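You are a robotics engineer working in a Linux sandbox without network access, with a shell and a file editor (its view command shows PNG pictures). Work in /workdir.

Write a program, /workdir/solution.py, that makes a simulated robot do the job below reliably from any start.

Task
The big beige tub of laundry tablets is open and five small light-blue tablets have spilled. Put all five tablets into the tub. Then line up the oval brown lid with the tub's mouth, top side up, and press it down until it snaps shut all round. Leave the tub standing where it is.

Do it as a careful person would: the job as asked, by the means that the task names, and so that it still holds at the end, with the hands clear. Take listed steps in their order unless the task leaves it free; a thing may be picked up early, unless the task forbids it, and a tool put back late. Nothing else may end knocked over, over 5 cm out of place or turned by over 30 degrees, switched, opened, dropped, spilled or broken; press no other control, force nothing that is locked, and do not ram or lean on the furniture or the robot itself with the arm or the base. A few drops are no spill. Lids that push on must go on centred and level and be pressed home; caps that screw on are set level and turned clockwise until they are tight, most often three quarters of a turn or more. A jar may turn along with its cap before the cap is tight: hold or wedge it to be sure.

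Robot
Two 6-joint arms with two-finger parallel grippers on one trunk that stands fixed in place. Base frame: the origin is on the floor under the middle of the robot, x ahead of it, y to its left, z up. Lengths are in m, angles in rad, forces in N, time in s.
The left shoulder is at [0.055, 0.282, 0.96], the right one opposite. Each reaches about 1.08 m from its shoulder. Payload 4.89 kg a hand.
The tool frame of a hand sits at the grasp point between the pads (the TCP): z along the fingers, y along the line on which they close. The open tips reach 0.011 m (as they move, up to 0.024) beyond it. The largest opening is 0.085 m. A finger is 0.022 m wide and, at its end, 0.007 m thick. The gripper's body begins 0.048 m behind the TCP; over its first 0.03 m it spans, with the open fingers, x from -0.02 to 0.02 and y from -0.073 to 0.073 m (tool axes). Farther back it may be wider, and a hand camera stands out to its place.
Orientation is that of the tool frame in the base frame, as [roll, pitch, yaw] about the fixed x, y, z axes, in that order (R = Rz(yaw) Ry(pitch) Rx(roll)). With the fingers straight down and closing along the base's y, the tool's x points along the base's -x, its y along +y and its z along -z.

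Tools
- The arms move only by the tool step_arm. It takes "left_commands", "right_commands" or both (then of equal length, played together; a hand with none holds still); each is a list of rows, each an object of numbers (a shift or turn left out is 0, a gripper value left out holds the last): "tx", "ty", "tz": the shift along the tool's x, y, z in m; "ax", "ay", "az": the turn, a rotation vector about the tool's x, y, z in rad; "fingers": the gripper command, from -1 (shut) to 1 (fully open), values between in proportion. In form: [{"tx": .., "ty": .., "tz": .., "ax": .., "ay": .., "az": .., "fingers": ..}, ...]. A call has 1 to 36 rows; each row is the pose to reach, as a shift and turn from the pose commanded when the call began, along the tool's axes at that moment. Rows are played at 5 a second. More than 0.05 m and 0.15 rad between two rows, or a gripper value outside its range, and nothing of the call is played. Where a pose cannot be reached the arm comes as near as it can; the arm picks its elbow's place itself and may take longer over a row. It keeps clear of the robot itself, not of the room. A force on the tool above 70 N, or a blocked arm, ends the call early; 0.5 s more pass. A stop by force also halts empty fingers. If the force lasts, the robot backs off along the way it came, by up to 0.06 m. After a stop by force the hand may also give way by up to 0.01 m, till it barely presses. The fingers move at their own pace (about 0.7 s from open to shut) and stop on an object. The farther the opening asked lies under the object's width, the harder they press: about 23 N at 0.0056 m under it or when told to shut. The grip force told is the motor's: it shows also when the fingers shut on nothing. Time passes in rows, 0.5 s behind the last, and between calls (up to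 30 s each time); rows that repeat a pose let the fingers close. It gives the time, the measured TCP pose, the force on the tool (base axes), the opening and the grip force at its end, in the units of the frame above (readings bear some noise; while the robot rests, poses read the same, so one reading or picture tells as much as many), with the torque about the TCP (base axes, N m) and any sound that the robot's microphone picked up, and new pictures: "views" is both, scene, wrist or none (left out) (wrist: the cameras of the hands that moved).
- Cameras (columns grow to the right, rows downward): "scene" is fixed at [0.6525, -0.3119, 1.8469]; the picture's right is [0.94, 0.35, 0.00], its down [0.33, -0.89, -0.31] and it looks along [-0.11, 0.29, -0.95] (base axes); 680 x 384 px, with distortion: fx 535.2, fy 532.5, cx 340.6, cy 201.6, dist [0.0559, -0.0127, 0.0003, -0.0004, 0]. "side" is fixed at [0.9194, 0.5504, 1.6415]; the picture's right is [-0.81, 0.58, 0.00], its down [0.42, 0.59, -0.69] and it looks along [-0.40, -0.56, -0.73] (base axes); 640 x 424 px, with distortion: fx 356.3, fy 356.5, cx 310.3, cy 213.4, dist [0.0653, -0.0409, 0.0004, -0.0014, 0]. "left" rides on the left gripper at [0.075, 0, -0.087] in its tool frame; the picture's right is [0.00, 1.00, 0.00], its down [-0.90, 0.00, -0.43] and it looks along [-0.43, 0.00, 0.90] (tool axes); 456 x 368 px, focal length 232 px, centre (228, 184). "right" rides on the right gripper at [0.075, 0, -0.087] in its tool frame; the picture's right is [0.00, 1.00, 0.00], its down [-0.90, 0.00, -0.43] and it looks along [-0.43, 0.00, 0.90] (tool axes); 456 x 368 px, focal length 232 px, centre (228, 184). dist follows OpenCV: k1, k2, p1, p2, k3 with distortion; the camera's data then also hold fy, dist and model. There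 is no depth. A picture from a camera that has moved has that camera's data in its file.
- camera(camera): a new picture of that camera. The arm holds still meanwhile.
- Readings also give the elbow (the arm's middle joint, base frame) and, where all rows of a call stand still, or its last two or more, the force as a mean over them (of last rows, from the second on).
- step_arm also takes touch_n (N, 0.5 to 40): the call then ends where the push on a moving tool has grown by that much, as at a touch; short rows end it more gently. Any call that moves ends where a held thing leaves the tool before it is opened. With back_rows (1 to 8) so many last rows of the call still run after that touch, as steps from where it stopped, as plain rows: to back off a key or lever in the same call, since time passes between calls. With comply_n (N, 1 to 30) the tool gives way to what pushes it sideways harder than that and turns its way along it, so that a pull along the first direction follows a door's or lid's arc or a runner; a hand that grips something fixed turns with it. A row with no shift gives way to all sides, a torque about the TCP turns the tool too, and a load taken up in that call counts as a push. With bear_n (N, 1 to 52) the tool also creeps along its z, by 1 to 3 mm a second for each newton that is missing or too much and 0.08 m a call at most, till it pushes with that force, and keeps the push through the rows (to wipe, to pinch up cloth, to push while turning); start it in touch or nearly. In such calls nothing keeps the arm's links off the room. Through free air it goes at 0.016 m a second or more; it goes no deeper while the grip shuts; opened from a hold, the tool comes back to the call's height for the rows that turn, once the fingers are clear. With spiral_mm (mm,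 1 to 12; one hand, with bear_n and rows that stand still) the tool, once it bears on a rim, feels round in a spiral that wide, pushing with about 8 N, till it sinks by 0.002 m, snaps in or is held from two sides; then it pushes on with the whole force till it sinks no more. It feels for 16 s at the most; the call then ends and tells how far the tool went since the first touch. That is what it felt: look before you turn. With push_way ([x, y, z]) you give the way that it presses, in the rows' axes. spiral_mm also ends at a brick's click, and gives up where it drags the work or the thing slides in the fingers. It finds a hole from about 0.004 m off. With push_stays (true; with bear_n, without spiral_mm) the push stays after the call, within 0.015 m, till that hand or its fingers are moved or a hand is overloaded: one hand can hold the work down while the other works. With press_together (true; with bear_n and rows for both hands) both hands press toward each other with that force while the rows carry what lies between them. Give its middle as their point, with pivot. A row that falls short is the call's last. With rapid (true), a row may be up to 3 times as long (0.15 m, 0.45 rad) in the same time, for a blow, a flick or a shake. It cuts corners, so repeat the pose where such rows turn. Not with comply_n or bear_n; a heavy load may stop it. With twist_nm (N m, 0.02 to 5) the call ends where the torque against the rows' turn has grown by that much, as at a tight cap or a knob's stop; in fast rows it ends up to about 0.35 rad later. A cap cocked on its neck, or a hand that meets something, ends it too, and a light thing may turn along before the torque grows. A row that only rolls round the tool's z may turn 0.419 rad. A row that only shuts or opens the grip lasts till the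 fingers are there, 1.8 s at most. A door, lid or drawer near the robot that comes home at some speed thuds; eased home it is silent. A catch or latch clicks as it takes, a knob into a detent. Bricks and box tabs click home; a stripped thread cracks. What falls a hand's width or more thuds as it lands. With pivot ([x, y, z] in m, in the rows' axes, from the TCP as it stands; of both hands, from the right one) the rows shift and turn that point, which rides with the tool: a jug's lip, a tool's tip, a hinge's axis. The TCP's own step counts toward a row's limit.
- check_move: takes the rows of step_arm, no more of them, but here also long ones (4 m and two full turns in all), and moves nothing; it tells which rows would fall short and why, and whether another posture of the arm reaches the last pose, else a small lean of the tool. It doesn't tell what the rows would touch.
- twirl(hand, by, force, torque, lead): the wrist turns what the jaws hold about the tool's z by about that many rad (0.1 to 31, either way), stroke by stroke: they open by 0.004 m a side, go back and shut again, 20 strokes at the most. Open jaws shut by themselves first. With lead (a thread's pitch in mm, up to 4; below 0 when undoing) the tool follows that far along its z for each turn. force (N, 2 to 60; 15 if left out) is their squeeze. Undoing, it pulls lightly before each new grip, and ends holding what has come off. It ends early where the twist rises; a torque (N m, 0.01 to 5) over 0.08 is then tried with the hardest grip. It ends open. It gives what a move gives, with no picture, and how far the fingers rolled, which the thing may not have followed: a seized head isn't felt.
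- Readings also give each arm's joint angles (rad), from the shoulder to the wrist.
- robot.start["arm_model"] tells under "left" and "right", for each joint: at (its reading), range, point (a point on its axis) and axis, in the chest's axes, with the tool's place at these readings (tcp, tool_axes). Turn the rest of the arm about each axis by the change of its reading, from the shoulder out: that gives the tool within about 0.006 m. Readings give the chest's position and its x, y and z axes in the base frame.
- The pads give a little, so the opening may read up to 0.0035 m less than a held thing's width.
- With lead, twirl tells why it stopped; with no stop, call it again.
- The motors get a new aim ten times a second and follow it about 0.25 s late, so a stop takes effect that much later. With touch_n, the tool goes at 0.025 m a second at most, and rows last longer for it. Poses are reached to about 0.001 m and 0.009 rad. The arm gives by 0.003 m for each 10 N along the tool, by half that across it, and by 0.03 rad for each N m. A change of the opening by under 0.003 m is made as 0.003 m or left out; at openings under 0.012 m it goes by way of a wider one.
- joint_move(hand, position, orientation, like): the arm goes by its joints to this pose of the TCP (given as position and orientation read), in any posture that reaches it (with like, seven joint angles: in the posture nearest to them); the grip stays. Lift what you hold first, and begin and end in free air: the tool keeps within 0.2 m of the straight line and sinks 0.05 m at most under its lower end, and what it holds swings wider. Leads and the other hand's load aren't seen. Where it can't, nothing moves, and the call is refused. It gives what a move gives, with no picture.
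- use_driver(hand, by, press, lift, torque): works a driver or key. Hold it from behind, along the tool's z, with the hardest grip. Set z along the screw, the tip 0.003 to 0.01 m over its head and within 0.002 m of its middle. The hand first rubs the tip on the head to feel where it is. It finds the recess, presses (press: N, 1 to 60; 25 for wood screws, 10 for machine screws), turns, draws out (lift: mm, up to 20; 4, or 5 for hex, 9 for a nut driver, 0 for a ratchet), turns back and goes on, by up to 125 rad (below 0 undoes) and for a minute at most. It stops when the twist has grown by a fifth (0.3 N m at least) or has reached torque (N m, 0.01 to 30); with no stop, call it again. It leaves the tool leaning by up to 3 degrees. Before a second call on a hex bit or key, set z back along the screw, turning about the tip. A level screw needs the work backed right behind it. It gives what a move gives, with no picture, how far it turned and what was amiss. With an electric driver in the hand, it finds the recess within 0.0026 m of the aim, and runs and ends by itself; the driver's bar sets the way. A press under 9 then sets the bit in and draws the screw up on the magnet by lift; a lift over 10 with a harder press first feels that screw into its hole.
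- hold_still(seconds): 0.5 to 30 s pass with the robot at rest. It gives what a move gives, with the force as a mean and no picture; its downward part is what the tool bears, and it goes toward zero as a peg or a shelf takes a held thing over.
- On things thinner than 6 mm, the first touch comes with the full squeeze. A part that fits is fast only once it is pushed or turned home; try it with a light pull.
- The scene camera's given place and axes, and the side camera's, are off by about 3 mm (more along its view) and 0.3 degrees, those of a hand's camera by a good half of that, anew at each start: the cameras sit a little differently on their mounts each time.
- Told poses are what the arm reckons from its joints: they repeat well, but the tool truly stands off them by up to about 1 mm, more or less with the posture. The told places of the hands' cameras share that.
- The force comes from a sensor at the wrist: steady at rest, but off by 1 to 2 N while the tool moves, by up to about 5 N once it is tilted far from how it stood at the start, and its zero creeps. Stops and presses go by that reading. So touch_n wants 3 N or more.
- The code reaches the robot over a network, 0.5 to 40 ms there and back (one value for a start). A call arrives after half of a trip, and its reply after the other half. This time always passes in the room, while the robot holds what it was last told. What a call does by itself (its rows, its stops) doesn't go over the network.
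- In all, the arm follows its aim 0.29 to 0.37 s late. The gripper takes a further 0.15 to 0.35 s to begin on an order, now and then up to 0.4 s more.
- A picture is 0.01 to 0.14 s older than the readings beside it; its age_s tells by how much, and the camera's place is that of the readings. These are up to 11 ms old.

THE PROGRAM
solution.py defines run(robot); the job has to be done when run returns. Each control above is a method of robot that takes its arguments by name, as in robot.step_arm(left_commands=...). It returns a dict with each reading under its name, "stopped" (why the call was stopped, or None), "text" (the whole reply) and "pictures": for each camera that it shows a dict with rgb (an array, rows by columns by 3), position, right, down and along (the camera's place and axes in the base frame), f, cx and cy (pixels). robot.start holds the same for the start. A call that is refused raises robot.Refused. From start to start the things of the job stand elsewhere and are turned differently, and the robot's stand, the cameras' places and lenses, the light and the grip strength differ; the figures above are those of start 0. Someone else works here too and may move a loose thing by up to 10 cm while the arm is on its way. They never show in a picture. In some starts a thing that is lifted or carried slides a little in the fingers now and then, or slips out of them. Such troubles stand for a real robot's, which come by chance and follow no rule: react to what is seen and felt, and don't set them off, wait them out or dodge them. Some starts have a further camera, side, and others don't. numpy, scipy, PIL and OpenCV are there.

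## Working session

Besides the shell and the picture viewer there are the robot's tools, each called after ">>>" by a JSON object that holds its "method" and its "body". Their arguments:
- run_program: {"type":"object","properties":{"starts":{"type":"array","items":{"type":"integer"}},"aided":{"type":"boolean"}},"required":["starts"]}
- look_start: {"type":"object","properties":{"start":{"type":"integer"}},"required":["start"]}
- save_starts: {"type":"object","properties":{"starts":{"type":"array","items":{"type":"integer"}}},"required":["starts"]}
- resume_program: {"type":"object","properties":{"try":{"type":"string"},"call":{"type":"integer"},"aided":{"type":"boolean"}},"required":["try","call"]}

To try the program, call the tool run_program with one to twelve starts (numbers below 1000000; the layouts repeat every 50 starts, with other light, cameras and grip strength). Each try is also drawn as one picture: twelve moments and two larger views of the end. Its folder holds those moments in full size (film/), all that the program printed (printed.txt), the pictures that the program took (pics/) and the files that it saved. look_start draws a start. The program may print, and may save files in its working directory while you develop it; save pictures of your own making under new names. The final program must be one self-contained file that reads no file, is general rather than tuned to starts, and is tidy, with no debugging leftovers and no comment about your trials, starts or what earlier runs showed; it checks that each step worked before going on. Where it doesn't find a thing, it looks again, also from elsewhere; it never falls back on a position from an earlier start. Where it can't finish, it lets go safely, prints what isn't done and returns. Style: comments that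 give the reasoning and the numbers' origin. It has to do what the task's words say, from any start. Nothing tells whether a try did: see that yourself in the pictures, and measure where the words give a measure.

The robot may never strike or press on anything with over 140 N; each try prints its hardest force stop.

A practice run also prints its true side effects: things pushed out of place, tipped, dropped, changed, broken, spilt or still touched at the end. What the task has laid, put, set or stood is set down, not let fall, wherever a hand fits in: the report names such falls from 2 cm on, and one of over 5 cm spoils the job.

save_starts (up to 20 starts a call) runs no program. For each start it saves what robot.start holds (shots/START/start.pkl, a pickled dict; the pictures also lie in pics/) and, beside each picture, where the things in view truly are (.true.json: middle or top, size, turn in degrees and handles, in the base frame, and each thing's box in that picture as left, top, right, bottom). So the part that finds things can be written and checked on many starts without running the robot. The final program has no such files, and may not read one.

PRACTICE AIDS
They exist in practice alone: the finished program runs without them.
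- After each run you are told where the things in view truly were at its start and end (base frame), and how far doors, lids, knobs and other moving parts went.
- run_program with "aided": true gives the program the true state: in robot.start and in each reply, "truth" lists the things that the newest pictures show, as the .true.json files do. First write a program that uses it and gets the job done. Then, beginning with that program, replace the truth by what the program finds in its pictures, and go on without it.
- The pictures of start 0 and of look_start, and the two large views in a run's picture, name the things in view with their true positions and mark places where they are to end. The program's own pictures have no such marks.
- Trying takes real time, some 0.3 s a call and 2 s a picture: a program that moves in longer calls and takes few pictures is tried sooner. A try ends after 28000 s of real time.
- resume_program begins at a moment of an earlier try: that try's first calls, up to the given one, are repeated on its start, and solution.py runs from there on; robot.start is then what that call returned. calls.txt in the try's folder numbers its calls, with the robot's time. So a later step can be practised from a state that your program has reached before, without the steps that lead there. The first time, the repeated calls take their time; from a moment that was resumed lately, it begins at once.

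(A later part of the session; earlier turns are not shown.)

```bash
cd /workdir && cat dev/a_head.py dev/b_vision.py
```

```text
"""Put five laundry tablets into their tub, set the oval lid on it and press it shut.

The fixed cameras find the things roughly, the hand cameras measure them from close by just
before each grasp or release, and every path is checked against a model of arm, tub and room.
Lengths are in m, angles in rad, forces in N; places are in the base frame unless said otherwise.
"""
from collections import namedtuple
from contextlib import suppress
from itertools import product

import cv2
import numpy as np
from scipy.ndimage import map_coordinates
from scipy.optimize import least_squares
from scipy.spatial import cKDTree
from scipy.spatial.transform import Rotation

# ------------------------------------------------------------------------------------------------
# Sizes of the things, measured in close pictures. Where they stand is found anew at each run.
# ------------------------------------------------------------------------------------------------
BOARD_Z = 0.766                     # top of the ironing board
TABLE_Z = 0.720                     # top of the table under it
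BOARD_SIZE = (0.333, 1.03)          # along x and y; it lies square to the robot
RIM_Z = BOARD_Z + 0.212
OVAL_POWER = 2.6                    # tub and lid are superellipses of this power
MOUTH = (0.0676, 0.0455)            # half axes of the rim's inner edge
TUB_PROFILE = np.array([            # height, half length and half width of the barrel's outside
    [BOARD_Z, 0.088, 0.058], [0.80, 0.098, 0.066], [0.86, 0.108, 0.073],
    [0.92, 0.104, 0.070], [RIM_Z, 0.071, 0.048]])
LID = (0.074, 0.050)                # half axes of the lid's upright skirt
LID_TOP = (0.050, 0.033)            # half axes of its flat top
SKIRT_H, LID_H = 0.008, 0.020
TABLET = (0.038, 0.028, 0.018)      # a blue layer on a white one
TABLET_COUNT = 5

# Other things in the room, as boxes (x0, x1, y0, y1, top) from the board's near left corner.
FURNISHINGS = np.array([
    [0.358, 0.53, -0.63, -0.290, 0.862],    # the iron's carton
    [0.366, 0.53, -0.38, -0.338, 0.905],    # the iron's handle, which slopes up and away
    [0.388, 0.53, -0.38, -0.338, 0.940],
    [0.415, 0.53, -0.42, -0.300, 0.975],    # the iron's body
    [0.460, 0.53, -0.41, -0.310, 1.015],
    [0.520, 0.66, -0.64, -0.280, 0.980],    # the carton's open flap
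    [0.350, 0.70, -1.20, -0.80, 1.080],     # bottles
    [0.150, 0.34, -0.97, -0.69, 0.800],     # clothes pegs
    [0.250, 0.62, 0.07, 0.27, 0.800],       # the iron's dock
    [-0.300, -0.16, -0.86, -0.74, 1.090],   # handles of broom and dustpan
    [0.680, 0.90, -1.50, 1.50, 2.000]])     # the wall

# An oval's centre is that of the mouth or of the lid's base, its tilt a rotation vector.
Oval = namedtuple("Oval", "centre yaw score tilt", defaults=[np.zeros(3)])
# A tablet's size is given along its yaw, across it and upright.
Tablet = namedtuple("Tablet", "centre yaw size score")


def turn_z(yaw):
    c, s = np.cos(yaw), np.sin(yaw)
    return np.array([[c, -s, 0], [s, c, 0], [0, 0, 1.0]])


def wrap(angle, period=2 * np.pi):
    return (angle + period / 2) % period - period / 2


def unit(v):
    return v / np.linalg.norm(v, axis=-1, keepdims=True)


def apart(a, b):
    """Distance seen from above."""
    return float(np.hypot(a[0] - b[0], a[1] - b[1]))


def on_tub(oval):
    return oval.centre[2] > RIM_Z - 0.02


def oval_radius(u, v, a, b):
    """1 on the oval, less inside it."""
    return (np.abs(u / a) ** OVAL_POWER + np.abs(v / b) ** OVAL_POWER) ** (1 / OVAL_POWER)


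def oval_points(axes, height=0.0, count=120):
    t = np.linspace(0, 2 * np.pi, count, endpoint=False)
    r = 1 / oval_radius(np.cos(t), np.sin(t), *axes)
    return np.column_stack([r * np.cos(t), r * np.sin(t), np.full(count, height)])


def tip_reach(opening):
    """How far the finger tips stand beyond the TCP, as felt on a flat top at each opening."""
    return np.interp(opening, [0.0, 0.028, 0.05, 0.07, 0.085], [0.024, 0.0235, 0.0208, 0.016, 0.011])


# ------------------------------------------------------------------------------------------------
# Seeing
# ------------------------------------------------------------------------------------------------
LIGHT, RED, GREEN = 0, 1, 2


class View:
    """One picture, as log brightness, log(red / blue) and excess green.

    Once placed in the room, all three are 0 on the board's grey cover, whatever the light and the camera.
    """

    def __init__(self, picture, hand=None):
        self.position = np.array(picture["position"], float)
        self.axes = np.column_stack([picture["right"], picture["down"], picture["along"]])
        self.focal = np.array([picture["f"], picture.get("fy", picture["f"])], float)
        self.middle = np.array([picture["cx"], picture["cy"]]) - 0.5    # as an array index
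        self.dist = picture.get("dist")
        self.hand = hand                                                # TCP, tool axes, opening
        self.corner = self.tub = None
        self.rgb = cv2.GaussianBlur(np.asarray(picture["rgb"], np.float32), (0, 0), 0.6) + 3
        r, g, b = np.moveaxis(np.log(self.rgb), -1, 0)
        self.colour = np.dstack([(r + g + b) / 3, r - b, g - (r + b) / 2])

    def project(self, points):
        q = (np.asarray(points) - self.position) @ self.axes
        depth = np.maximum(q[..., 2], 1e-3)
        x, y = q[..., 0] / depth, q[..., 1] / depth
        if self.dist is not None:
            k1, k2, p1, p2, k3 = self.dist
            r2 = np.minimum(x * x + y * y, 1.5)     # the polynomial folds back far outside
            k = 1 + r2 * (k1 + r2 * (k2 + r2 * k3))
            x, y = (x * k + 2 * p1 * x * y + p2 * (r2 + 2 * x * x),
                    y * k + p1 * (r2 + 2 * y * y) + 2 * p2 * x * y)
        return np.stack([x, y], -1) * self.focal + self.middle

    def shows(self, points):
        """Which points are in the picture, and not hidden by the hand or by anything known."""
        points = np.asarray(points)
        uv = self.project(points)
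        seen = ((uv > 2) & (uv < np.array(self.rgb.shape[1::-1]) - 3)).all(-1)
        if self.hand is not None:
            # The gripper is a slab about its x = 0 plane: see where each ray crosses its faces.
            tcp, axes, opening = self.hand
            eye, q = (self.position - tcp) @ axes, (points - tcp) @ axes
            for face in (0.012, -0.012):
                t = (eye[0] - face) / np.maximum(eye[0] - q[..., 0], 1e-6)
                y, z = eye[1] + t * (q[..., 1] - eye[1]), eye[2] + t * (q[..., 2] - eye[2])
                fingers = (z < tip_reach(opening) + 0.003) & (np.abs(y) > opening / 2 - 0.003)
                seen &= ~((t < 1) & (fingers | (z < -0.047)))
        if self.corner is not None:
            seen &= ~behind_furnishings(self.corner, self.position, points)
        if self.tub is not None:
            seen &= ~behind_tub(self.tub, self.position, points)
        return seen

    def sample(self, points):
        uv = self.project(points).astype(np.float32)
        return cv2.remap(self.colour, uv[..., 0], uv[..., 1], cv2.INTER_LINEAR, borderMode=cv2.BORDER_REPLICATE)

    def place(self, corner, tub=None):
        """Note where board and tub stand, and take the cover's commonest colour as the grey card."""
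        self.corner, self.tub = corner, tub
        points = level_grid(corner + [0.01, -0.68], corner + [0.32, -0.01], BOARD_Z, 0.003)
        colours = self.sample(points)[self.shows(points)]
        if len(colours) < 200:
            colours = self.colour[::4, ::4].reshape(-1, 3)
        self.colour -= np.median(colours[colours[:, LIGHT] >= np.percentile(colours[:, LIGHT], 35)], axis=0)
        return self


def behind_tub(tub, eye, points):
    """Whether the ray from the eye to each point passes through the tub."""
    e, q = ((p - tub.centre) @ turn_z(tub.yaw) for p in (eye, points))
    hidden = False
    for z in np.linspace(BOARD_Z + 0.02, RIM_Z, 9):
        a, b = (np.interp(z, TUB_PROFILE[:, 0], TUB_PROFILE[:, k]) for k in (1, 2))
        t = (eye[..., 2] - z) / (eye[..., 2] - points[..., 2])
        u, v = (e[..., k] + t * (q[..., k] - e[..., k]) for k in (0, 1))
        hidden = hidden | ((oval_radius(u, v, a, b) < 1) & (t > 0) & (t < 0.98))
    return hidden


def behind_furnishings(corner, eye, points):
    """Whether the ray from the eye to each point meets one of the boxes, the wall apart."""
    hidden, ray = False, points - eye + 1e-9
    for x0, x1, y0, y1, top in FURNISHINGS[:-1]:
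        a, b = ((np.array([corner[0] + x, corner[1] + y, z]) - eye) / ray for x, y, z in ((x0, y0, 0), (x1, y1, top)))
        enters, leaves = np.minimum(a, b).max(-1), np.maximum(a, b).min(-1)
        hidden = hidden | ((enters < leaves) & (enters < 1) & (leaves > 0))
    return hidden


def level_grid(low, high, z, step):
    """Points on a level plane; the first index runs along x, the second along y."""
    x, y = (low[k] + step * np.arange(round((high[k] - low[k]) / step) + 1) for k in (0, 1))
    return np.stack(np.broadcast_arrays(x[:, None], y[None, :], z), -1)


def ramp(value, none, full):
    return np.clip((value - none) / (full - none), 0, 1)


def interpolate(image, uv):
    return map_coordinates(image, (uv[..., 1], uv[..., 0]), order=1, mode="nearest")


def correlate(image, kernel):
    return cv2.filter2D(image.astype(np.float32), -1, kernel.astype(np.float32), borderType=cv2.BORDER_CONSTANT)


def find_board(views):
    """The board's near left corner: its cover is brighter than the table along three edges."""
    step = 0.003
    points = level_grid((0.3, -0.6), (1.2, 0.8), BOARD_Z, step)
    width, length = round(BOARD_SIZE[0] / step), round(0.6 / step)
    total = 0
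    for view in views:
        light, seen = view.sample(points)[..., LIGHT], view.shows(points)
        rise = [np.clip(np.roll(light, -2, k) - np.roll(light, 2, k), -0.15, 0.15)
                * (np.roll(seen, -2, k) & np.roll(seen, 2, k)) for k in (0, 1)]
        long_edge = cv2.blur(rise[0], (length, 1), anchor=(length - 1, 0), borderType=cv2.BORDER_CONSTANT)
        end_edge = cv2.blur(rise[1], (1, width), anchor=(0, 0), borderType=cv2.BORDER_CONSTANT)
        total = total + long_edge - np.roll(long_edge, -width, 0) - end_edge
    total = total[:-width]
    i, j = np.unravel_index(total.argmax(), total.shape)
    return points[i, j, :2] if total[i, j] > 0.15 else None


def find_oval(views, belongs, axes, z, low, high):
    """The best place and turn for an oval patch with none of its colour around it.

    belongs maps colours to 0..1. The score is 1 for a perfect patch seen whole in all views.
    """
    step, half = 0.003, 32
    points = level_grid(np.array(low) - half * step, np.array(high) + half * step, z, step)
    seen = [view.shows(points) for view in views]
    votes = sum((belongs(view.sample(points)) - 0.5) * s for view, s in zip(views, seen))
    votes = votes / np.maximum(sum(s.astype(int) for s in seen), 1)
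    offsets = level_grid([-half * step] * 2, [half * step] * 2, 0, step)
    best = Oval(None, 0, -1)
    for yaw in np.radians(np.arange(0, 180, 6)):
        q = offsets @ turn_z(yaw)
        r = oval_radius(q[..., 0], q[..., 1], *axes)
        inside, around = r < 0.97, (r > 1.03) & (r < 1.25)
        score = correlate(votes, inside / inside.sum() - around / around.sum())[half:-half, half:-half]
        i, j = np.unravel_index(score.argmax(), score.shape)
        if score[i, j] > best.score:
            best = Oval(points[i + half, j + half], yaw, float(score[i, j]))
    return best


def dark(colour):
    """The tub's inside has under half the cover's brightness."""
    return ramp(colour[..., LIGHT], -0.4, -0.75)


def brown(colour):
    """The lid's redness is about 0.44, less where it shines; the tub is brighter and greener."""
    return (ramp(colour[..., RED], 0.08, 0.22) * ramp(colour[..., LIGHT], -0.05, -0.25)
            * ramp(colour[..., GREEN], 0.05, 0.01))


def blue(colour):
    """The tablets' redness is about -0.45; the cover's blue-grey flowers reach -0.15."""
    return ramp(colour[..., RED], -0.14, -0.32) * ramp(colour[..., GREEN], 0.0, 0.06)


def fit_outline(views, outline, oval, contrast, height_leeway):
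    """Move a level outline onto the edges in the pictures.

    contrast rates the step from the colour just inside an edge to that just outside. The score is
    the part of the visible outline that ends on an edge, or 0 where too little of it shows.
    """
    x = first = np.r_[oval.centre, oval.yaw]
    leeway = np.array([0.02, 0.02, height_leeway, 0.2])
    for reach in (0.008, 0.004, 0.0015, 0.001):     # searched to either side of the outline
        edges = []
        for view in views:
            points = outline @ turn_z(x[3]).T + x[:3]
            uv = view.project(points)
            normal = unit(np.roll(uv, -1, 0) - np.roll(uv, 1, 0))[:, ::-1] * [1, -1]
            normal *= np.sign(np.sum((uv - uv.mean(0)) * normal))
            pixels = max(2.0, reach * view.focal[0] / np.linalg.norm(x[:3] - view.position))
            along = np.arange(-pixels - 1, pixels + 1.01, 0.25)
            q = uv[:, None] + normal[:, None] * along[:, None]
            rgb = np.stack([interpolate(view.rgb[..., k], q) for k in range(3)], -1)
            steps = contrast(rgb[:, :-8], rgb[:, 8:])
            shown = view.shows(points)
            found = shown & (steps.max(1) > 0.06 * rgb[:, :4].mean((1, 2)))
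            edges.append((view, found, uv + normal * along[steps.argmax(1) + 4, None], normal, shown))

        def misses(x):
            points = outline @ turn_z(x[3]).T + x[:3]
            return np.concatenate([((view.project(points) - at) * normal).sum(1)[found]
                                   for view, found, at, normal, _ in edges])

        def cost(x):
            # Edges of other things are outliers; the leeway holds what the edges leave open.
            miss = misses(x) / max(0.4, pixels / 5)
            return np.r_[np.sign(miss) * np.sqrt(np.log1p(miss ** 2)), (x - first) / leeway]

        x = least_squares(cost, x, x_scale=leeway, max_nfev=25).x
    shown = sum(edge[-1].sum() for edge in edges)
    score = (np.abs(misses(x)) < 0.8).sum() / shown if shown > 0.3 * len(outline) else 0.0
    return Oval(x[:3], x[3], float(score))


def fit_mouth(views, tub, height_leeway=1e-4):
    return fit_outline(views, oval_points(MOUTH), tub, lambda inside, outside: (outside - inside).mean(-1),
                       height_leeway)


def fit_lid(view, lid):
    """From above, the outline is the skirt's upper edge; the cover holds more green and blue."""
    return fit_outline([view], oval_points(LID, SKIRT_H), lid,
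                       lambda inside, outside: (outside - inside)[..., 1:].mean(-1), 0.002)


def find_tub(views, corner):
    """The tub's mouth, a dark oval at the rim's height; None where it does not show."""
    tub = find_oval(views, dark, MOUTH, RIM_Z, corner + [0.02, -0.75], corner + [0.32, -0.02])
    if tub.score < 0.4:
        return None
    tub = fit_mouth(views, fit_mouth(views, tub))
    return tub if tub.score > 0.3 else None


def find_lid(views, base_z, low, high):
    lid = find_oval(views, brown, LID, base_z + SKIRT_H, low, high)
    return lid._replace(centre=lid.centre - [0, 0, SKIRT_H]) if lid.score > 0.45 else None


PRINT_STEP = 0.0006     # about a pixel in a close look
PRINT_GRID = level_grid((-0.042, -0.015), (0.042, 0.015), LID_H, PRINT_STEP)


def whiteness(view, points):
    """Brightness over that of the surroundings, which drops the gloss and the shadows."""
    light = interpolate(view.colour[..., LIGHT], view.project(points))
    return light - cv2.GaussianBlur(light, (0, 0), 8)


def read_print(view, lid):
    """The lettering on the lid's top. It shows the lid's place later on, when the outline stands
    against a floor of the same brown or is half outside the picture."""
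    return whiteness(view, PRINT_GRID @ turn_z(lid.yaw).T + lid.centre)


def follow_print(view, lettering, lid):
    """The lid by its lettering, within 0.018 and 0.25 rad of where it is expected; one end may droop.

    The score is the correlation with the lettering as first read.
    """
    wide = level_grid((-0.06, -0.033), (0.06, 0.033), LID_H, PRINT_STEP)
    best = (-1, None)
    for half_turn, turn, rise in product((0, np.pi), np.arange(-0.25, 0.26, 0.05), (-0.005, 0, 0.005)):
        yaw, centre = lid.yaw + half_turn + turn, lid.centre + [0, 0, rise]
        seen = whiteness(view, wide @ turn_z(yaw).T + centre)
        _, score, _, (j, i) = cv2.minMaxLoc(cv2.matchTemplate(seen, lettering, cv2.TM_CCOEFF_NORMED))
        if score > best[0]:
            best = (score, np.r_[centre + turn_z(yaw) @ (wide[i, j] - PRINT_GRID[0, 0]), yaw, 0])

    def printed(x):
        return PRINT_GRID @ Rotation.from_euler("ZY", x[3:]).as_matrix().T + x[:3]

    shown = cv2.erode(view.shows(printed(best[1])).astype(np.uint8), np.ones((15, 15))) > 0
    if shown.mean() < 0.4:
        return lid._replace(score=0.0)

    def difference(x):
        seen, known = whiteness(view, printed(x))[shown].astype(float), lettering[shown]
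        return unit(seen - seen.mean()) - unit(known - known.mean())

    # Counted from 1 in these units, the solver's trial steps are 0.02 mm and 0.0006 rad.
    units = np.array([0.001, 0.001, 0.001, 0.03, 0.03])
    steps = least_squares(lambda d: difference(best[1] + (d - 1) * units), np.ones(5), diff_step=0.02, max_nfev=30).x
    x = best[1] + (steps - 1) * units
    score = float(1 - np.sum(difference(x) ** 2) / 2)
    return Oval(x[:3], lid.yaw + wrap(x[3] - lid.yaw, np.pi), score, x[4] * turn_z(x[3])[:, 1])


def tablet_postures():
    """Size as it lies, the side that is blue, and the turn after which it looks the same."""
    long, wide, thick = TABLET
    return [((long, wide, thick), (0, 0, 1), np.pi), ((long, wide, thick), (0, 0, -1), np.pi),
            ((long, thick, wide), (0, 1, 0), 2 * np.pi), ((wide, thick, long), (0, 1, 0), 2 * np.pi)]


def draw_tablet(eye, size, blue_side, yaw, step, half):
    """Masks of a tablet's blue faces, white top and white sides, as cast from the eye onto the
    level plane through its middle. eye is given from that middle."""
    size, blue_side, axes = np.array(size), np.array(blue_side), turn_z(yaw)
    layer = size * (1 - 0.5 * np.abs(blue_side))
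    corners = np.array(list(product((-0.5, 0.5), repeat=3)))
    image = np.zeros((4 * (2 * half + 1),) * 2, np.uint8)

    def paint(points, value):
        points = points @ axes.T
        cast = eye[:2] + (points[:, :2] - eye[:2]) * (eye[2] / (eye[2] - points[:, 2:]))
        pixels = np.round(16 * (4 * (cast[:, ::-1] / step + half) + 1.5)).astype(np.int32)
        cv2.fillConvexPoly(image, cv2.convexHull(pixels), value, shift=4)

    nearer = 1 if eye @ axes @ blue_side > 0 else -1
    for side in (-nearer, nearer):
        box = corners * layer + side * blue_side * size / 4
        paint(box, 1 if side > 0 else 3)
        if side < 0:
            paint(box[corners[:, 2] > 0], 2)
    return [cv2.resize((image == k).astype(np.float32), None, fx=0.25, fy=0.25, interpolation=cv2.INTER_AREA)
            for k in (1, 2, 3)]


def fit_tablet(view, near, floor, step):
    """The tablet that best explains the blue and white round a place, lying any way up.

    The score is 1 where every face has its colour and no blue is left over beside it.
    """
    half, slack = round(0.04 / step), round(0.024 / step)

    def best_of(place, size, blue_side, yaws, slack):
        span = (half + slack) * step
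        points = level_grid(place[:2] - span, place[:2] + span, floor + size[2] / 2, step)
        colour, seen = view.sample(points), view.shows(points)
        is_blue = blue(colour)
        cover = np.percentile(colour[..., LIGHT][seen], 60) if seen.any() else 0
        is_white = ramp(colour[..., LIGHT] - cover, 0.03, 0.13) * ramp(np.abs(colour[..., RED]), 0.25, 0.15)
        # White differs less from the cover than blue does, so it counts less.
        evidence = [((2 * is_blue - 1) * seen).astype(np.float32),
                    ((0.5 * (2 * is_white - 1) - is_blue) * seen).astype(np.float32),
                    (-is_blue * seen).astype(np.float32)]
        eye = view.position - [place[0], place[1], floor + size[2] / 2]
        fits = []
        for yaw in yaws:
            masks = draw_tablet(eye, size, blue_side, yaw, step, half)
            gain = sum(cv2.matchTemplate(e, m, cv2.TM_CCORR) for e, m in zip(evidence, masks))
            i, j = np.unravel_index(gain.argmax(), gain.shape)
            score = gain[i, j] / (masks[0].sum() + 0.5 * masks[1].sum())
            fits.append((gain[i, j], Tablet(points[i + half, j + half], yaw, size, float(score)), blue_side))
        return max(fits, key=lambda fit: fit[0])

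    rough = [best_of(near, size, side, np.arange(0, period, np.radians(12)), slack)
             for size, side, period in tablet_postures()]
    fine = [best_of(t.centre, t.size, side, t.yaw + np.radians(np.arange(-10, 11, 2)), 4)
            for _, t, side in sorted(rough, key=lambda fit: -fit[0])[:2]]
    return max(fine, key=lambda fit: fit[0])[1]


def floor_under(place, corner):
    x, y = place[0] - corner[0], corner[1] - place[1]
    return BOARD_Z if 0 < x < BOARD_SIZE[0] + 0.005 and 0 < y < BOARD_SIZE[1] else TABLE_Z


def blue_spots(view, low, high, z):
    """Middles of the blue patches that could be a tablet, or the blue edge of an upturned one."""
    step = 0.0015
    points = level_grid(low, high, z, step)
    mask = (blue(view.sample(points)) > 0.5) & view.shows(points)
    count, labels, stats, _ = cv2.connectedComponentsWithStats(mask.astype(np.uint8))
    face = TABLET[0] * TABLET[1] / step ** 2
    return [points[labels == k].mean(0) for k in range(1, count) if 0.05 < stats[k, cv2.CC_STAT_AREA] / face < 4]


def find_tablets(view):
    """The tablets that a picture shows on the board or on the table beside it."""
    corner, eye, found = view.corner, view.position, []
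    for spot in blue_spots(view, corner + [-0.03, -0.85], corner + [0.5, 0.2], BOARD_Z + 0.012):
        floor = floor_under(spot, corner)
        spot = eye + (spot - eye) * (eye[2] - floor - 0.012) / (eye[2] - spot[2])
        if view.shows(spot):
            found.append(fit_tablet(view, spot, floor, 0.001 if np.linalg.norm(spot - eye) < 0.22 else 0.002))
    return distinct(sorted((tablet for tablet in found if tablet.score > 0.33), key=lambda t: -t.score))


def distinct(tablets):
    """Of sightings too close together to be two tablets, keep the first."""
    kept = []
    for tablet in tablets:
        if all(apart(tablet.centre, other.centre) > 0.024 for other in kept):
            kept.append(tablet)
    return kept
```

View /workdir/runs/024_start1/film.png

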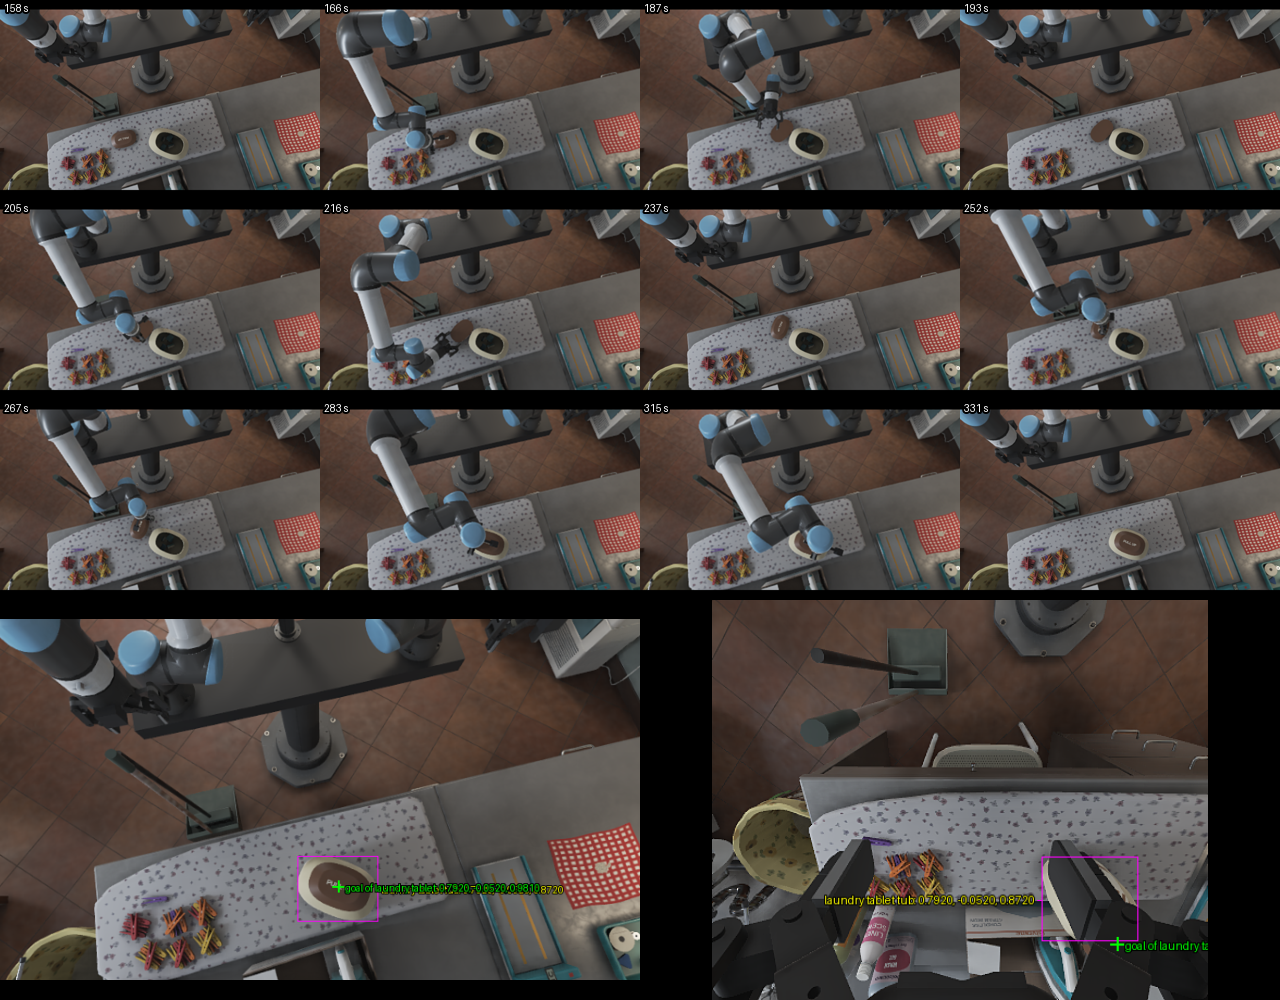

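```bash
cd /workdir && cat dev/c_plan.py
```

```text
# ------------------------------------------------------------------------------------------------
# Planning. A pose is [x, y, z, yaw, lean x, lean y]: the TCP, the turn from "fingers down, camera
# toward the robot", and the angle by which the fingers point off the vertical, as a direction.
# ------------------------------------------------------------------------------------------------
BASES = {"left": np.array([0.06, 0.42, 0.96]), "right": np.array([0.06, -0.42, 0.96])}
OTHER = {"left": "right", "right": "left"}
UPPER_ARM, FOREARM, WRIST_OFFSET, WRIST_LINK, TOOL_LENGTH = 0.425, 0.392, 0.134, 0.100, 0.242  # arm_model
LONGEST_SPAN = 0.809                # shoulder to wrist with the elbow still bent by 0.28
ROLL_LIMIT = 2.95                   # the last joint ends at 3.05
CAMERA = np.array([0.075, 0, -0.087])
OPEN = 0.085
UP = np.array([0, 0, 1.0, 0, 0, 0])
# One arm moves at a time. The other rests here, high above everything, and sees the board.
REST = {"left": np.array([0.40, 0.40, 1.22, 0, 0, 0]), "right": np.array([0.40, -0.36, 1.22, 0, 0, 0])}

# The lid is wider than the jaws open, so they pinch one end. It narrows by about 1 mm for each mm
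# outward, and under a width of 0.078 too fast to be held: so the pinch is as deep as the jaws go.
PINCH_FROM_MIDDLE, PINCH_HEIGHT, PINCH_WIDTH = 0.0595, 0.014, 0.0835
CLEAR_OF_LID = 0.008                # this far outward the open fingers have 0.004 to spare a side
TURNING_LEAN = 0.96                 # of the hand that turns an upturned lid over: see lid_turn


def lean_turn(poses):
    return Rotation.from_rotvec(np.stack([poses[..., 5], -poses[..., 4], 0 * poses[..., 4]], -1))


def tool_axes(poses):
    spin = Rotation.from_rotvec(poses[..., 3:4] * [0, 0, 1.0])
    return (lean_turn(poses) * spin).as_matrix() * [-1, 1, -1]


def wrist_of(side, poses):
    """Tool axes, wrist centre, first joint, the link before the wrist, and the last joint.

    The wrist lies a fixed way beside the plane of upper arm and forearm, toward the robot's middle.
    """
    axes = tool_axes(poses)
    wrist = poses[..., :3] - TOOL_LENGTH * axes[..., 2]
    x, y = wrist[..., 0] - BASES[side][0], wrist[..., 1] - BASES[side][1]
    heading = np.arctan2(y, x) + np.sign(BASES[side][1]) * np.arcsin(np.minimum(WRIST_OFFSET / np.hypot(x, y), 1))
    link = unit(np.cross(axes[..., 2], np.stack([-np.sin(heading), np.cos(heading), 0 * heading], -1)))
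    roll = np.arctan2(-(link * axes[..., 1]).sum(-1), -(link * axes[..., 0]).sum(-1))
    return axes, wrist, heading, link, roll


def unwound(side, poses):
    """Of the yaws a whole turn apart, take the one that the last joint reaches."""
    poses = np.array(poses, float)
    _, _, heading, _, roll = wrist_of(side, poses)
    poses[..., 3] = heading + roll + wrap(poses[..., 3] - heading - roll)
    return poses


def pose_of(side, position, axes):
    lean = axes[:2, 2] / np.sinc(np.arccos(np.clip(-axes[2, 2], -1, 1)) / np.pi)
    upright = lean_turn(np.r_[0, 0, 0, 0, lean]).inv().as_matrix() @ axes
    return unwound(side, [*position, np.arctan2(-upright[1, 0], -upright[0, 0]), *lean])


def shifted(poses, along_tool):
    shift = tool_axes(poses) @ along_tool
    return poses + np.concatenate([shift, 0 * shift], -1)


def outward(pose):
    """A level step of unit length, from a lid's middle toward the end that this pose pinches."""
    return np.array([np.cos(pose[3]), np.sin(pose[3]), 0, 0, 0, 0])


def travel(change):
    """How far any part of the hand moves: its outermost parts lie 0.1 to 0.2 from the TCP."""
    return np.linalg.norm(change * [1, 1, 1, 0.1, 0.2, 0.2], axis=-1)


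def trace(corners, spacing=0.012):
    """Poses along the straight stretches between the given ones."""
    poses = [corners[0][None]]
    for a, b in zip(corners, corners[1:]):
        poses.append(np.linspace(a, b, 2 + int(travel(b - a) / spacing))[1:])
    return np.concatenate(poses)


def hand_balls(opening, load=None):
    """Rows of x, y, z, radius in the tool frame that cover the hand, its camera and its load."""
    tip, pad = tip_reach(opening), opening / 2
    quarter = [(0.0075, pad + 0.0035, tip - 0.0035, 0.004), (0.0075, pad + 0.004, tip - 0.013, 0.005),
               (0.005, pad + 0.007, tip - 0.026, 0.008), (0.006, pad + 0.014, tip - 0.046, 0.014),
               (0.005, 0.034 + pad / 2, -0.048, 0.015), (0.005, 0.047 + pad / 4, -0.072, 0.016)]
    balls = [(i * x, j * y, z, r) for x, y, z, r in quarter for i in (-1, 1) for j in (-1, 1)]
    balls += [(0, y, -0.068, 0.022) for y in (-0.02, 0.02)]
    balls += [(0, 0, z, 0.04) for z in (-0.11, -0.14, -0.17, -0.205)]
    balls += [(0.082, 0, -0.097, 0.026), (0.05, 0, -0.115, 0.02)]
    if load == "tablet":
        balls += [(x, 0, 0.019, 0.019) for x in (-0.008, 0.008)]
    elif load:
        rim = oval_points(np.array(LID) - 0.008, PINCH_HEIGHT - 0.008, 20) + [PINCH_FROM_MIDDLE, 0, 0]
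        slant = Rotation.from_rotvec([0, -TURNING_LEAN * (load == "slanting lid"), 0])
        balls += [(*point, 0.009) for point in slant.apply(rim)]
    return np.array(balls)


def arm_balls(side, poses, opening, load=None):
    """Middles and radii of balls that cover arm and hand, and by how much (m) each pose is in reach."""
    base = BASES[side]
    axes, wrist, heading, link, roll = wrist_of(side, poses)
    ahead = np.column_stack([np.cos(heading), np.sin(heading), 0 * heading])
    knuckle = wrist - WRIST_LINK * link
    out, high = ((knuckle - base) * ahead).sum(1), knuckle[:, 2] - base[2]
    span = np.hypot(out, high)
    rise = np.arctan2(high, out) + np.arccos(np.clip(
        (span ** 2 + UPPER_ARM ** 2 - FOREARM ** 2) / (2 * span * UPPER_ARM), -1, 1))
    elbow = base + UPPER_ARM * (np.cos(rise)[:, None] * ahead + np.sin(rise)[:, None] * [0, 0, 1])
    aside = np.sign(base[1]) * WRIST_OFFSET * np.cross(ahead, [0, 0, 1])
    in_reach = np.minimum.reduce([LONGEST_SPAN - span, span - 0.25, 0.1 * (ROLL_LIMIT - np.abs(roll))])

    limbs = [(base + aside, elbow + aside, 7, 0.06), (elbow, knuckle - aside, 8, 0.05),
             (knuckle - aside, knuckle, 3, 0.05), (knuckle - 0.02 * link, wrist, 3, 0.05),
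             (wrist - 0.025 * axes[..., 2], wrist, 1, 0.05)]
    hand = hand_balls(opening, load)
    middles = [np.linspace(a, b, count, axis=1) for a, b, count, _ in limbs]
    middles.append(poses[:, None, :3] + hand[:, :3] @ axes.transpose(0, 2, 1))
    radii = np.concatenate([np.full(count, radius) for _, _, count, radius in limbs] + [hand[:, 3]])
    return np.concatenate(middles, 1), radii, in_reach


def tub_wall():
    """Points on one quarter of the tub's wall, in the tub's own frame."""
    rings = [oval_points([np.interp(z, TUB_PROFILE[:, 0], TUB_PROFILE[:, k]) for k in (1, 2)], z, 160)[:41]
             for z in np.linspace(BOARD_Z, RIM_Z, 60)]
    return cKDTree(np.concatenate(rings + [oval_points(MOUTH, RIM_Z, 160)[:41]]))


class Room:
    """What is known to stand where, and the ways round it."""
    FAR = 0.06      # more room than this makes no difference to any choice

    def __init__(self, arms, corner, tub):
        self.arms, self.corner, self.tub, self.lid, self.tablets = arms, corner, tub, None, []
        self.wall = tub_wall()
        self.resting = {side: cKDTree(arm_balls(side, pose[None], OPEN)[0][0]) for side, pose in REST.items()}
        self.random = np.random.default_rng(0)

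    def boxes(self, reaching_for):
        """Rows of middle, half size and yaw. What the hand reaches for is left out, and the
        top that it lies on is lowered, since the finger tips are meant to come close to that."""
        tops = {BOARD_Z: [0, BOARD_SIZE[0], -BOARD_SIZE[1], 0], TABLE_Z: [0, 1.0, -1.5, 1.5]}
        floor = reaching_for and floor_under(reaching_for.centre, self.corner)
        upright = np.vstack([FURNISHINGS, [[*span, z - 0.03 * (z == floor)] for z, span in tops.items()]])
        boxes = [[self.corner[0] + (x0 + x1) / 2, self.corner[1] + (y0 + y1) / 2, top / 2,
                  (x1 - x0) / 2, (y1 - y0) / 2, top / 2, 0] for x0, x1, y0, y1, top in upright]
        boxes += [[*t.centre, *np.array(t.size) / 2, t.yaw] for t in self.tablets if t is not reaching_for]
        if self.lid is not None and self.lid is not reaching_for:
            boxes.append([*self.lid.centre + [0, 0, LID_H / 2], *LID, LID_H / 2, self.lid.yaw])
        return np.array(boxes)

    def margins(self, side, poses, opening, load=None, reaching_for=None):
        """For each pose the least gap between the arm and anything else; below 0 if out of reach."""
        middles, radii, in_reach = arm_balls(side, poses, opening, load)
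        points = middles.reshape(-1, 3)
        gaps = np.full(len(points), 1.0)
        for *box, yaw in self.boxes(reaching_for):
            near = np.flatnonzero(points[:, 2] < box[2] + box[5] + 2 * self.FAR)
            q = np.abs((points[near] - box[:3]) @ turn_z(yaw)) - box[3:]
            gaps[near] = np.minimum(gaps[near], np.linalg.norm(np.maximum(q, 0), axis=1) + np.minimum(q.max(1), 0))
        q = np.abs((points - [*self.tub.centre[:2], 0]) @ turn_z(self.tub.yaw))
        near = np.flatnonzero((q < np.r_[TUB_PROFILE[2, 1:], RIM_Z] + 2 * self.FAR).all(1))
        gaps[near] = np.minimum(gaps[near], self.wall.query(q[near], eps=0.02)[0])
        # Balls of 0.06 cover every part of the other arm, whatever their own size.
        gaps = np.minimum(gaps, self.resting[OTHER[side]].query(points, distance_upper_bound=0.18)[0] - 0.06)
        gaps = np.minimum((gaps.reshape(len(poses), -1) - radii).min(1), self.FAR)
        return np.where(in_reach < 0, np.minimum(gaps, 0) + in_reach, gaps)

    def route(self, side, goal, opening, load=None):
        """Corner poses of a clear way from where the hand is to the goal, or None.

        Two corners between the ends are varied at random, keeping the best. The way should keep
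        0.03 clear, except near ends that are tighter themselves.
        """
        start = self.arms[side].pose
        ends = self.margins(side, np.array([start, goal]), opening, load)
        if ends[1] < 0:
            return None
        spread = np.array([0.06, 0.06, 0.05, 0.2, 0.12, 0.12]) * [1, 1, 1, 1, *[load != "lid"] * 2]

        def judge(corners):
            poses = trace([start, *corners, goal], 0.015)
            wanted = np.minimum.reduce([np.full(len(poses), 0.03), ends[0] + 0.15 * travel(poses - start) - 0.002,
                                        ends[1] + 0.15 * travel(poses - goal) - 0.002])
            margins = self.margins(side, poses, opening, load)
            cost = travel(np.diff(poses, axis=0)).sum() + 10 * np.maximum(wanted - margins, 0).sum()
            if load:
                # A load is carried low, and the higher the farther from the board's long edges.
                middles = shifted(poses, [PINCH_FROM_MIDDLE * (load == "lid"), 0, 0])
                inside = BOARD_SIZE[0] / 2 - np.abs(middles[:, 0] - self.corner[0] - BOARD_SIZE[0] / 2)
                high = middles[:, 2] - BOARD_Z
                cost += np.sum(0.015 * ramp(high, 0.05, 0.12) + 0.3 * np.maximum(0.04 + 0.35 * high - inside, 0))
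            return cost, bool((margins >= np.minimum(wanted, 0.6 * wanted)).all()), corners

        best = judge(np.linspace(start, goal, 4)[1:3])
        if load or not best[1]:
            for height in (RIM_Z + 0.08, RIM_Z + 0.14):
                over = np.array([end + UP * max(height - end[2], 0) for end in (start, goal)])
                best = min(best, judge(over), key=lambda way: way[0])
            for trial in range(600):
                if best[1] and trial >= 80:
                    break
                change = self.random.normal(size=(2, 6)) * spread * self.random.choice([0.2, 0.5, 1.5])
                change *= self.random.random((2, 6)) < 0.5
                best = min(best, judge(best[2] + change), key=lambda way: way[0])
        return [start, *best[2], goal] if best[1] else None


Grasp = namedtuple("Grasp", "merit side pose opening width")
STAND_OFF = np.array([0, 0, -0.07])     # from here the camera looks straight at what is to be taken


def tablet_grasp(room, tablet, failed):
    """The best way to take a tablet by two opposite sides, unlike the failed poses; or None.

    Upright and across the narrow side is best. Where the tub's belly is in the way or the arm
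    falls short, the hand pitches (far, if its camera is on top), and it may roll a little or
    take the tablet askew or off its middle: the pads straighten that out as they close.
    """
    floor = tablet.centre[2] - tablet.size[2] / 2

    def judge(side, quarter, gap, styles):
        askew, pitch, roll, along = styles.T
        width, yaw = tablet.size[1 - quarter % 2], tablet.yaw + quarter * np.pi / 2 + askew
        c, s, tip = np.cos(yaw), np.sin(yaw), tip_reach(width)
        poses = np.column_stack([tablet.centre[0] + c * along, tablet.centre[1] + s * along, 0 * yaw,
                                 yaw, c * pitch - s * roll, s * pitch + c * roll])
        axes = tool_axes(poses)
        # The pads' ends come beside the tablet, with their lowest corner 0.003 off the top.
        poses[:, :2] -= axes[:, :2, 2] * (tip - 0.006)
        poses[:, 2] = floor + 0.003 + np.abs(axes[:, 2]) @ [0.011, (width + gap) / 2 + 0.004, tip]
        poses = unwound(side, poses)
        way_in = np.concatenate([shifted(poses, part * STAND_OFF) for part in (0, 0.3, 0.65, 1)])
        margins = room.margins(side, way_in, width + gap, reaching_for=tablet).reshape(4, -1).min(0)
        eyes = shifted(poses, STAND_OFF + CAMERA)[:, :3]
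        usable = (margins > 0.003) & ~behind_tub(room.tub, eyes, tablet.centre)
        for pose in failed:
            usable &= travel(poses - pose) > 0.03
        merits = (np.minimum(margins, 0.02) - np.abs(styles) @ [0.015, 0.005, 0.025, 0.3] - 0.3 * width + 0.5 * gap
                  - 0.008 * travel(poses - room.arms[side].pose) - 1.0 * ~usable)
        order = np.argsort(-merits)
        return Grasp(merits[order[0]], side, poses[order[0]], width + gap, width), styles[order[:6]]

    def refined(side, quarter, gap):
        """Styles (askew, pitch, roll, shift) are drawn at random, then nearer and nearer the best."""
        slant = 0.25 if gap > 0.02 else 0.1
        low, high = np.array([-slant, -1.1, -0.8 * slant, -0.007]), np.array([slant, 0.45, 0.8 * slant, 0.007])
        now = room.arms[side].pose
        present = [wrap(now[3] - tablet.yaw - quarter * np.pi / 2), *now[4:] @ turn_z(now[3])[:2, :2], 0]
        styles = np.vstack([np.clip(present, low, high), room.random.uniform(low, high, (80, 4))])
        for spread in (0.2, 0.1, 0.05, 0.0):
            grasp, best = judge(side, quarter, gap, styles)
            change = room.random.normal(size=(36, 4)) * spread * (high - low)
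            styles = np.clip(np.vstack([best, np.repeat(best, 6, 0) + change]), low, high)
        return grasp

    ways = list(product(BASES, range(4), (0.024, 0.015)))
    plain = np.outer(np.arange(-0.6, 0.46, 0.15), [0, 1, 0, 0])
    grasps = [judge(*way, plain)[0] for way in ways]
    if max(grasp.merit for grasp in grasps) < 0.013:
        grasps += [refined(*way) for way in ways]
    best = max(grasps, key=lambda grasp: grasp.merit)
    return best if best.merit > -0.5 else None


def release_poses(room, side, opening):
    """A pose over the mouth and one as deep inside it as the hand fits; or None."""
    tub, outward = room.tub, unit(room.tub.centre[:2] - BASES[side][:2])
    depths = np.arange(-0.06, 0.0601, 0.01)
    best = (-1, None)
    for half_turn, askew, lean in product((0, np.pi), (0, -0.25, 0.25), (0, 0.08, 0.16, 0.26, 0.38, 0.5)):
        middle = unwound(side, [*tub.centre, tub.yaw + np.pi / 2 + half_turn + askew, *lean * outward])
        poses = np.array([shifted(middle, [0, 0, depth]) for depth in depths])
        last = np.cumprod(room.margins(side, poses, opening, "tablet") > 0.006).sum() - 1
        merit = depths[last] - 0.03 * (lean + abs(askew) + travel(middle - room.arms[side].pose))
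        if last >= 0 and depths[last] > -0.001 and merit > best[0]:
            best = (merit, (poses[0], poses[last]))
    return best[1]


def viewpoint(room, side, target, distance, yaws):
    """A pose from which the hand's camera sees the target from steeply above; or None.

    The target is best put 15 degrees off the fingers' direction, in the middle of the part of the
    picture that they leave free. Where there is no room for that, the hand stands higher or leans.
    """
    outward = unit(target[:2] - BASES[side][:2])
    leans = [amount * outward for amount in (0, 0.08, 0.16, 0.26, 0.38, 0.5, 0.65)]
    leans += [amount * unit(room.tub.centre[:2] - target[:2] + 1e-6) for amount in (0.15, 0.3)]
    poses, costs = [], []
    for off, farther in product((0.26, 0.16, 0.06), (1, 1.2, 1.5)):
        aimed = np.array([[*target, yaw, *lean] for yaw in yaws for lean in leans])
        poses.append(shifted(aimed, farther * distance * np.array([np.sin(off), 0, -np.cos(off)]) - CAMERA))
        costs.append(np.linalg.norm(aimed[:, 4:], axis=1) + 2 * (0.26 - off) + 1.5 * (farther - 1))
    poses = unwound(side, np.concatenate(poses))
    costs = np.concatenate(costs) + travel(poses - room.arms[side].pose)
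    eyes = shifted(poses, CAMERA)[:, :3]
    usable = (room.margins(side, poses, OPEN) > 0.015) & ~behind_tub(room.tub, eyes, target)
    return poses[usable][costs[usable].argmin()] if usable.any() else None


def pinch_pose(side, lid, end, lean=0.0):
    """The hand at one end (0 or 1) of a level lid, with its camera over the lid; it may lean away from it."""
    yaw = lid.yaw + end * np.pi
    corner = 0.011 * (np.sin(lean) + np.cos(lean) - 1)      # what the lean adds to the pads' reach
    tcp = lid.centre + turn_z(yaw) @ [PINCH_FROM_MIDDLE + corner, 0, PINCH_HEIGHT + corner]
    return unwound(side, [*tcp, yaw, *-lean * turn_z(yaw)[:2, 0]])


def pinch_room(room, side, oval, end, lean=0.0, load=None):
    """How much reach and room are to spare for a pinch at that end of the oval."""
    # At the rim the fingers are meant to come near the tub, so it is judged from higher up.
    poses = pinch_pose(side, oval, end, lean) + np.outer([0.018 * on_tub(oval), 0.028], UP)
    gap = room.margins(side, poses, OPEN, load, reaching_for=room.lid).min()
    return min(arm_balls(side, poses, OPEN)[2].min(), 3 * (gap - 0.008), 0.03)


def free_places(room, yaws):
    """Places for the lid well inside the board's edges, the nearest first."""
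    centres = level_grid(room.corner + [0.09, -0.6], room.corner + [0.24, -0.1], BOARD_Z, 0.03).reshape(-1, 3)
    return [Oval(centre, yaw, 1.0) for centre in sorted(centres, key=lambda c: apart(c, room.lid.centre)) for yaw in yaws]


Carry = namedtuple("Carry", "side end place place_end")


def carry_to(room, place, sides):
    """Of the ways for these hands to bring the lid there, a roomy one that turns it little; or None."""
    options = []
    for side, end, place_end in product(sides, (0, 1), (0, 1)):
        if on_tub(place):
            there = pinch_room(room, side, place, place_end)
        else:
            there = pinch_room(room, side, place, place_end, load="lid") - 0.02
        spare = min(pinch_room(room, side, room.lid, end), there)
        turn = abs(pinch_pose(side, place, place_end)[3] - pinch_pose(side, room.lid, end)[3])
        if spare > 0:
            options.append((spare - 0.005 * turn, Carry(side, end, place, place_end)))
    return max(options, key=lambda option: option[0])[1] if options else None


def lid_carry(room):
    """Which hand takes the lid by which end, and where and which way round it puts it; or None.

    Where no hand reaches both the lid and the tub, one sets the lid down within the other's reach.
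    """
    carry = carry_to(room, room.tub, BASES)
    seater = max(BASES, key=lambda side: max(pinch_room(room, side, room.tub, end) for end in (0, 1)))
    for place in free_places(room, (np.pi / 2, np.pi / 4, 0, -np.pi / 4)):
        if carry is None and max(pinch_room(room, seater, place, end) for end in (0, 1)) > 0.02:
            carry = carry_to(room, place, [OTHER[seater]])
    return carry


def lid_turn(room):
    """For an upturned lid: hand, end, lean of the pinch and the pose at which to let go; or None.

    Pinched with the hand leaning by 55 degrees, and rolled half round, the lid hangs at 70 degrees
    with its top outward. Stood on its end like that, it falls the right way up. Where no hand has
    room to lean in, the lid is first moved to where one has.
    """
    def ways_in(lid):
        return [way for way in product(BASES, (0, 1)) if pinch_room(room, way[0], lid, way[1], TURNING_LEAN) > 0]

    hangs = (LID[0] + PINCH_FROM_MIDDLE + 0.006) * np.array([-np.cos(2 * TURNING_LEAN), 0, -np.sin(2 * TURNING_LEAN)])
    ways = ways_in(room.lid)
    for place in free_places(room, (0, -0.5, 0.5)):
        tcp = place.centre + turn_z(place.yaw) @ ([LID[0], 0, 0.003] - hangs)
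        for side, end in ways:
            stand = unwound(side, [*tcp, place.yaw, *TURNING_LEAN * turn_z(place.yaw)[:2, 0]])
            if room.margins(side, stand + np.outer([0, 0.03], UP), OPEN, "slanting lid", room.lid).min() > 0.02:
                return side, end, TURNING_LEAN, stand
        carry = not ways and ways_in(place) and carry_to(room, place, BASES)
        if carry:
            return carry.side, carry.end, 0.0, pinch_pose(carry.side, place, carry.place_end) + 0.002 * UP
    return None


def press_pose(room, side, point):
    """Shut fingers with their tips 0.014 over the point, leaning only as far as the reach demands."""
    leans = np.outer([0, 0.08, 0.16, 0.26, 0.38, 0.5], unit(point[:2] - BASES[side][:2]))
    poses = np.array([[*point + [0, 0, 0.014], room.arms[side].pose[3], *lean] for lean in leans])
    poses = unwound(side, shifted(poses, [0, 0, -tip_reach(0)]))
    return poses[np.minimum(arm_balls(side, poses + 0.015 * UP, 0)[2], 0.008).argmax()]
```

```bash
cd /workdir && cat dev/d_arm.py
```

```text
# ------------------------------------------------------------------------------------------------
# Moving
# ------------------------------------------------------------------------------------------------
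class Hitch(Exception):
    """A step went wrong in a way that a new look and a new try may mend."""


class Arm:
    """One arm and its last readings."""

    def __init__(self, robot, side):
        self.robot, self.side = robot, side
        self.load = None        # "tablet", "lid" or "slanting lid" while the fingers hold one
        self.heard = []         # all sounds so far
        self.note(robot.start)

    def note(self, reply):
        self.axes = Rotation.from_euler("xyz", reply[f"{self.side}_orientation"]).as_matrix()
        self.pose = pose_of(self.side, np.array(reply[f"{self.side}_position"]), self.axes)
        self.opening = reply[f"{self.side}_grip_width"]
        self.squeeze = reply[f"{self.side}_grip_force"]
        self.force = np.array(reply[f"{self.side}_ft_force"])
        self.heard += [line for line in reply["text"].splitlines() if line.startswith("heard")]

    def step(self, rows, **options):
        """Play rows. Whatever stops them is a hitch."""
        reply = self.robot.step_arm(**{f"{self.side}_commands": rows}, **options)
        self.note(reply)
        if self.load and "left the tool" in (reply["stopped"] or ""):
            self.lose_load()
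        if reply["stopped"]:
            raise Hitch(reply["stopped"].split(";")[0])

    def lose_load(self):
        load, self.load = self.load, None
        raise Hitch(f"the {load} slipped out of the fingers")

    def play(self, poses, **options):
        """One row for each pose, in as many calls as that takes."""
        for first in range(0, len(poses), 35):
            part = poses[first:first + 35]
            shifts = (part[:, :3] - self.pose[:3]) @ self.axes
            turns = Rotation.from_matrix(self.axes.T @ tool_axes(part)).as_rotvec()
            rows = [dict(zip(("tx", "ty", "tz", "ax", "ay", "az"), map(float, row)))
                    for row in np.hstack([shifts, turns])]
            self.step(rows + rows[-1:], **options)          # the repeat lets the arm catch up
        if travel(self.pose - poses[-1]) > 0.008:
            raise Hitch(f"the {self.side} arm was held up on its way")

    def pace(self, poses, strides):
        """Pick the rows' poses from a dense trace; a row goes one stride, or turns by 3.2 rad a metre."""
        change = np.diff(poses, axis=0)
        turn = np.abs(change[:, 3]) + np.linalg.norm(change[:, 4:], axis=1)
        rows = np.r_[0, np.cumsum(np.maximum(np.linalg.norm(change[:, :3], axis=1), turn / 3.2) / strides)]
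        marks = np.linspace(0, rows[-1], 2 + int(rows[-1]))[1:]
        return np.column_stack([np.interp(marks, rows, column) for column in poses.T])

    def slide(self, *corners, stride=0.012, **options):
        """Go straight from corner to corner."""
        self.play(self.pace(trace([self.pose, *corners], 0.004), stride), **options)

    def go(self, room, goal):
        """Go round the things in the room; slowly where they are near, since rows cut corners."""
        corners = room.route(self.side, goal, self.opening, self.load)
        if corners is None:
            raise Hitch(f"the {self.side} arm has no clear way")
        poses = trace(corners, 0.005)
        margins = room.margins(self.side, poses[1:], self.opening, self.load)
        strides = np.clip(0.004 + 0.6 * margins, 0.008, 0.04 if self.load in (None, "tablet") else 0.025)
        self.play(self.pace(poses, strides))

    def settle(self, goal):
        """Take out the last millimetre by which a move misses."""
        for _ in range(3):
            if np.linalg.norm(self.pose[:3] - goal[:3]) < 0.0006:
                return
            self.slide(goal)

    def sink(self, depth):
        """Aim that much farther down, or up, than so far. In touch this sets the force, not the place."""
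        shifts = np.linspace(0, 1, 2 + int(abs(depth) / 0.005))[1:, None] * (-depth * self.axes[2])
        rows = [dict(zip(("tx", "ty", "tz"), map(float, shift))) for shift in shifts]
        self.step(rows + rows[-1:])

    def grip(self, opening):
        if abs(self.opening - opening) > 0.003 or self.squeeze > 5:
            self.step([{"fingers": float(np.clip(2 * opening / OPEN - 1, -1, 1))}] * 2)

    def holds(self, width):
        """Whether the fingers squeeze something about that wide; the pads give by up to 0.0035."""
        return self.squeeze > 5 and abs(self.opening - width) < 0.007
```

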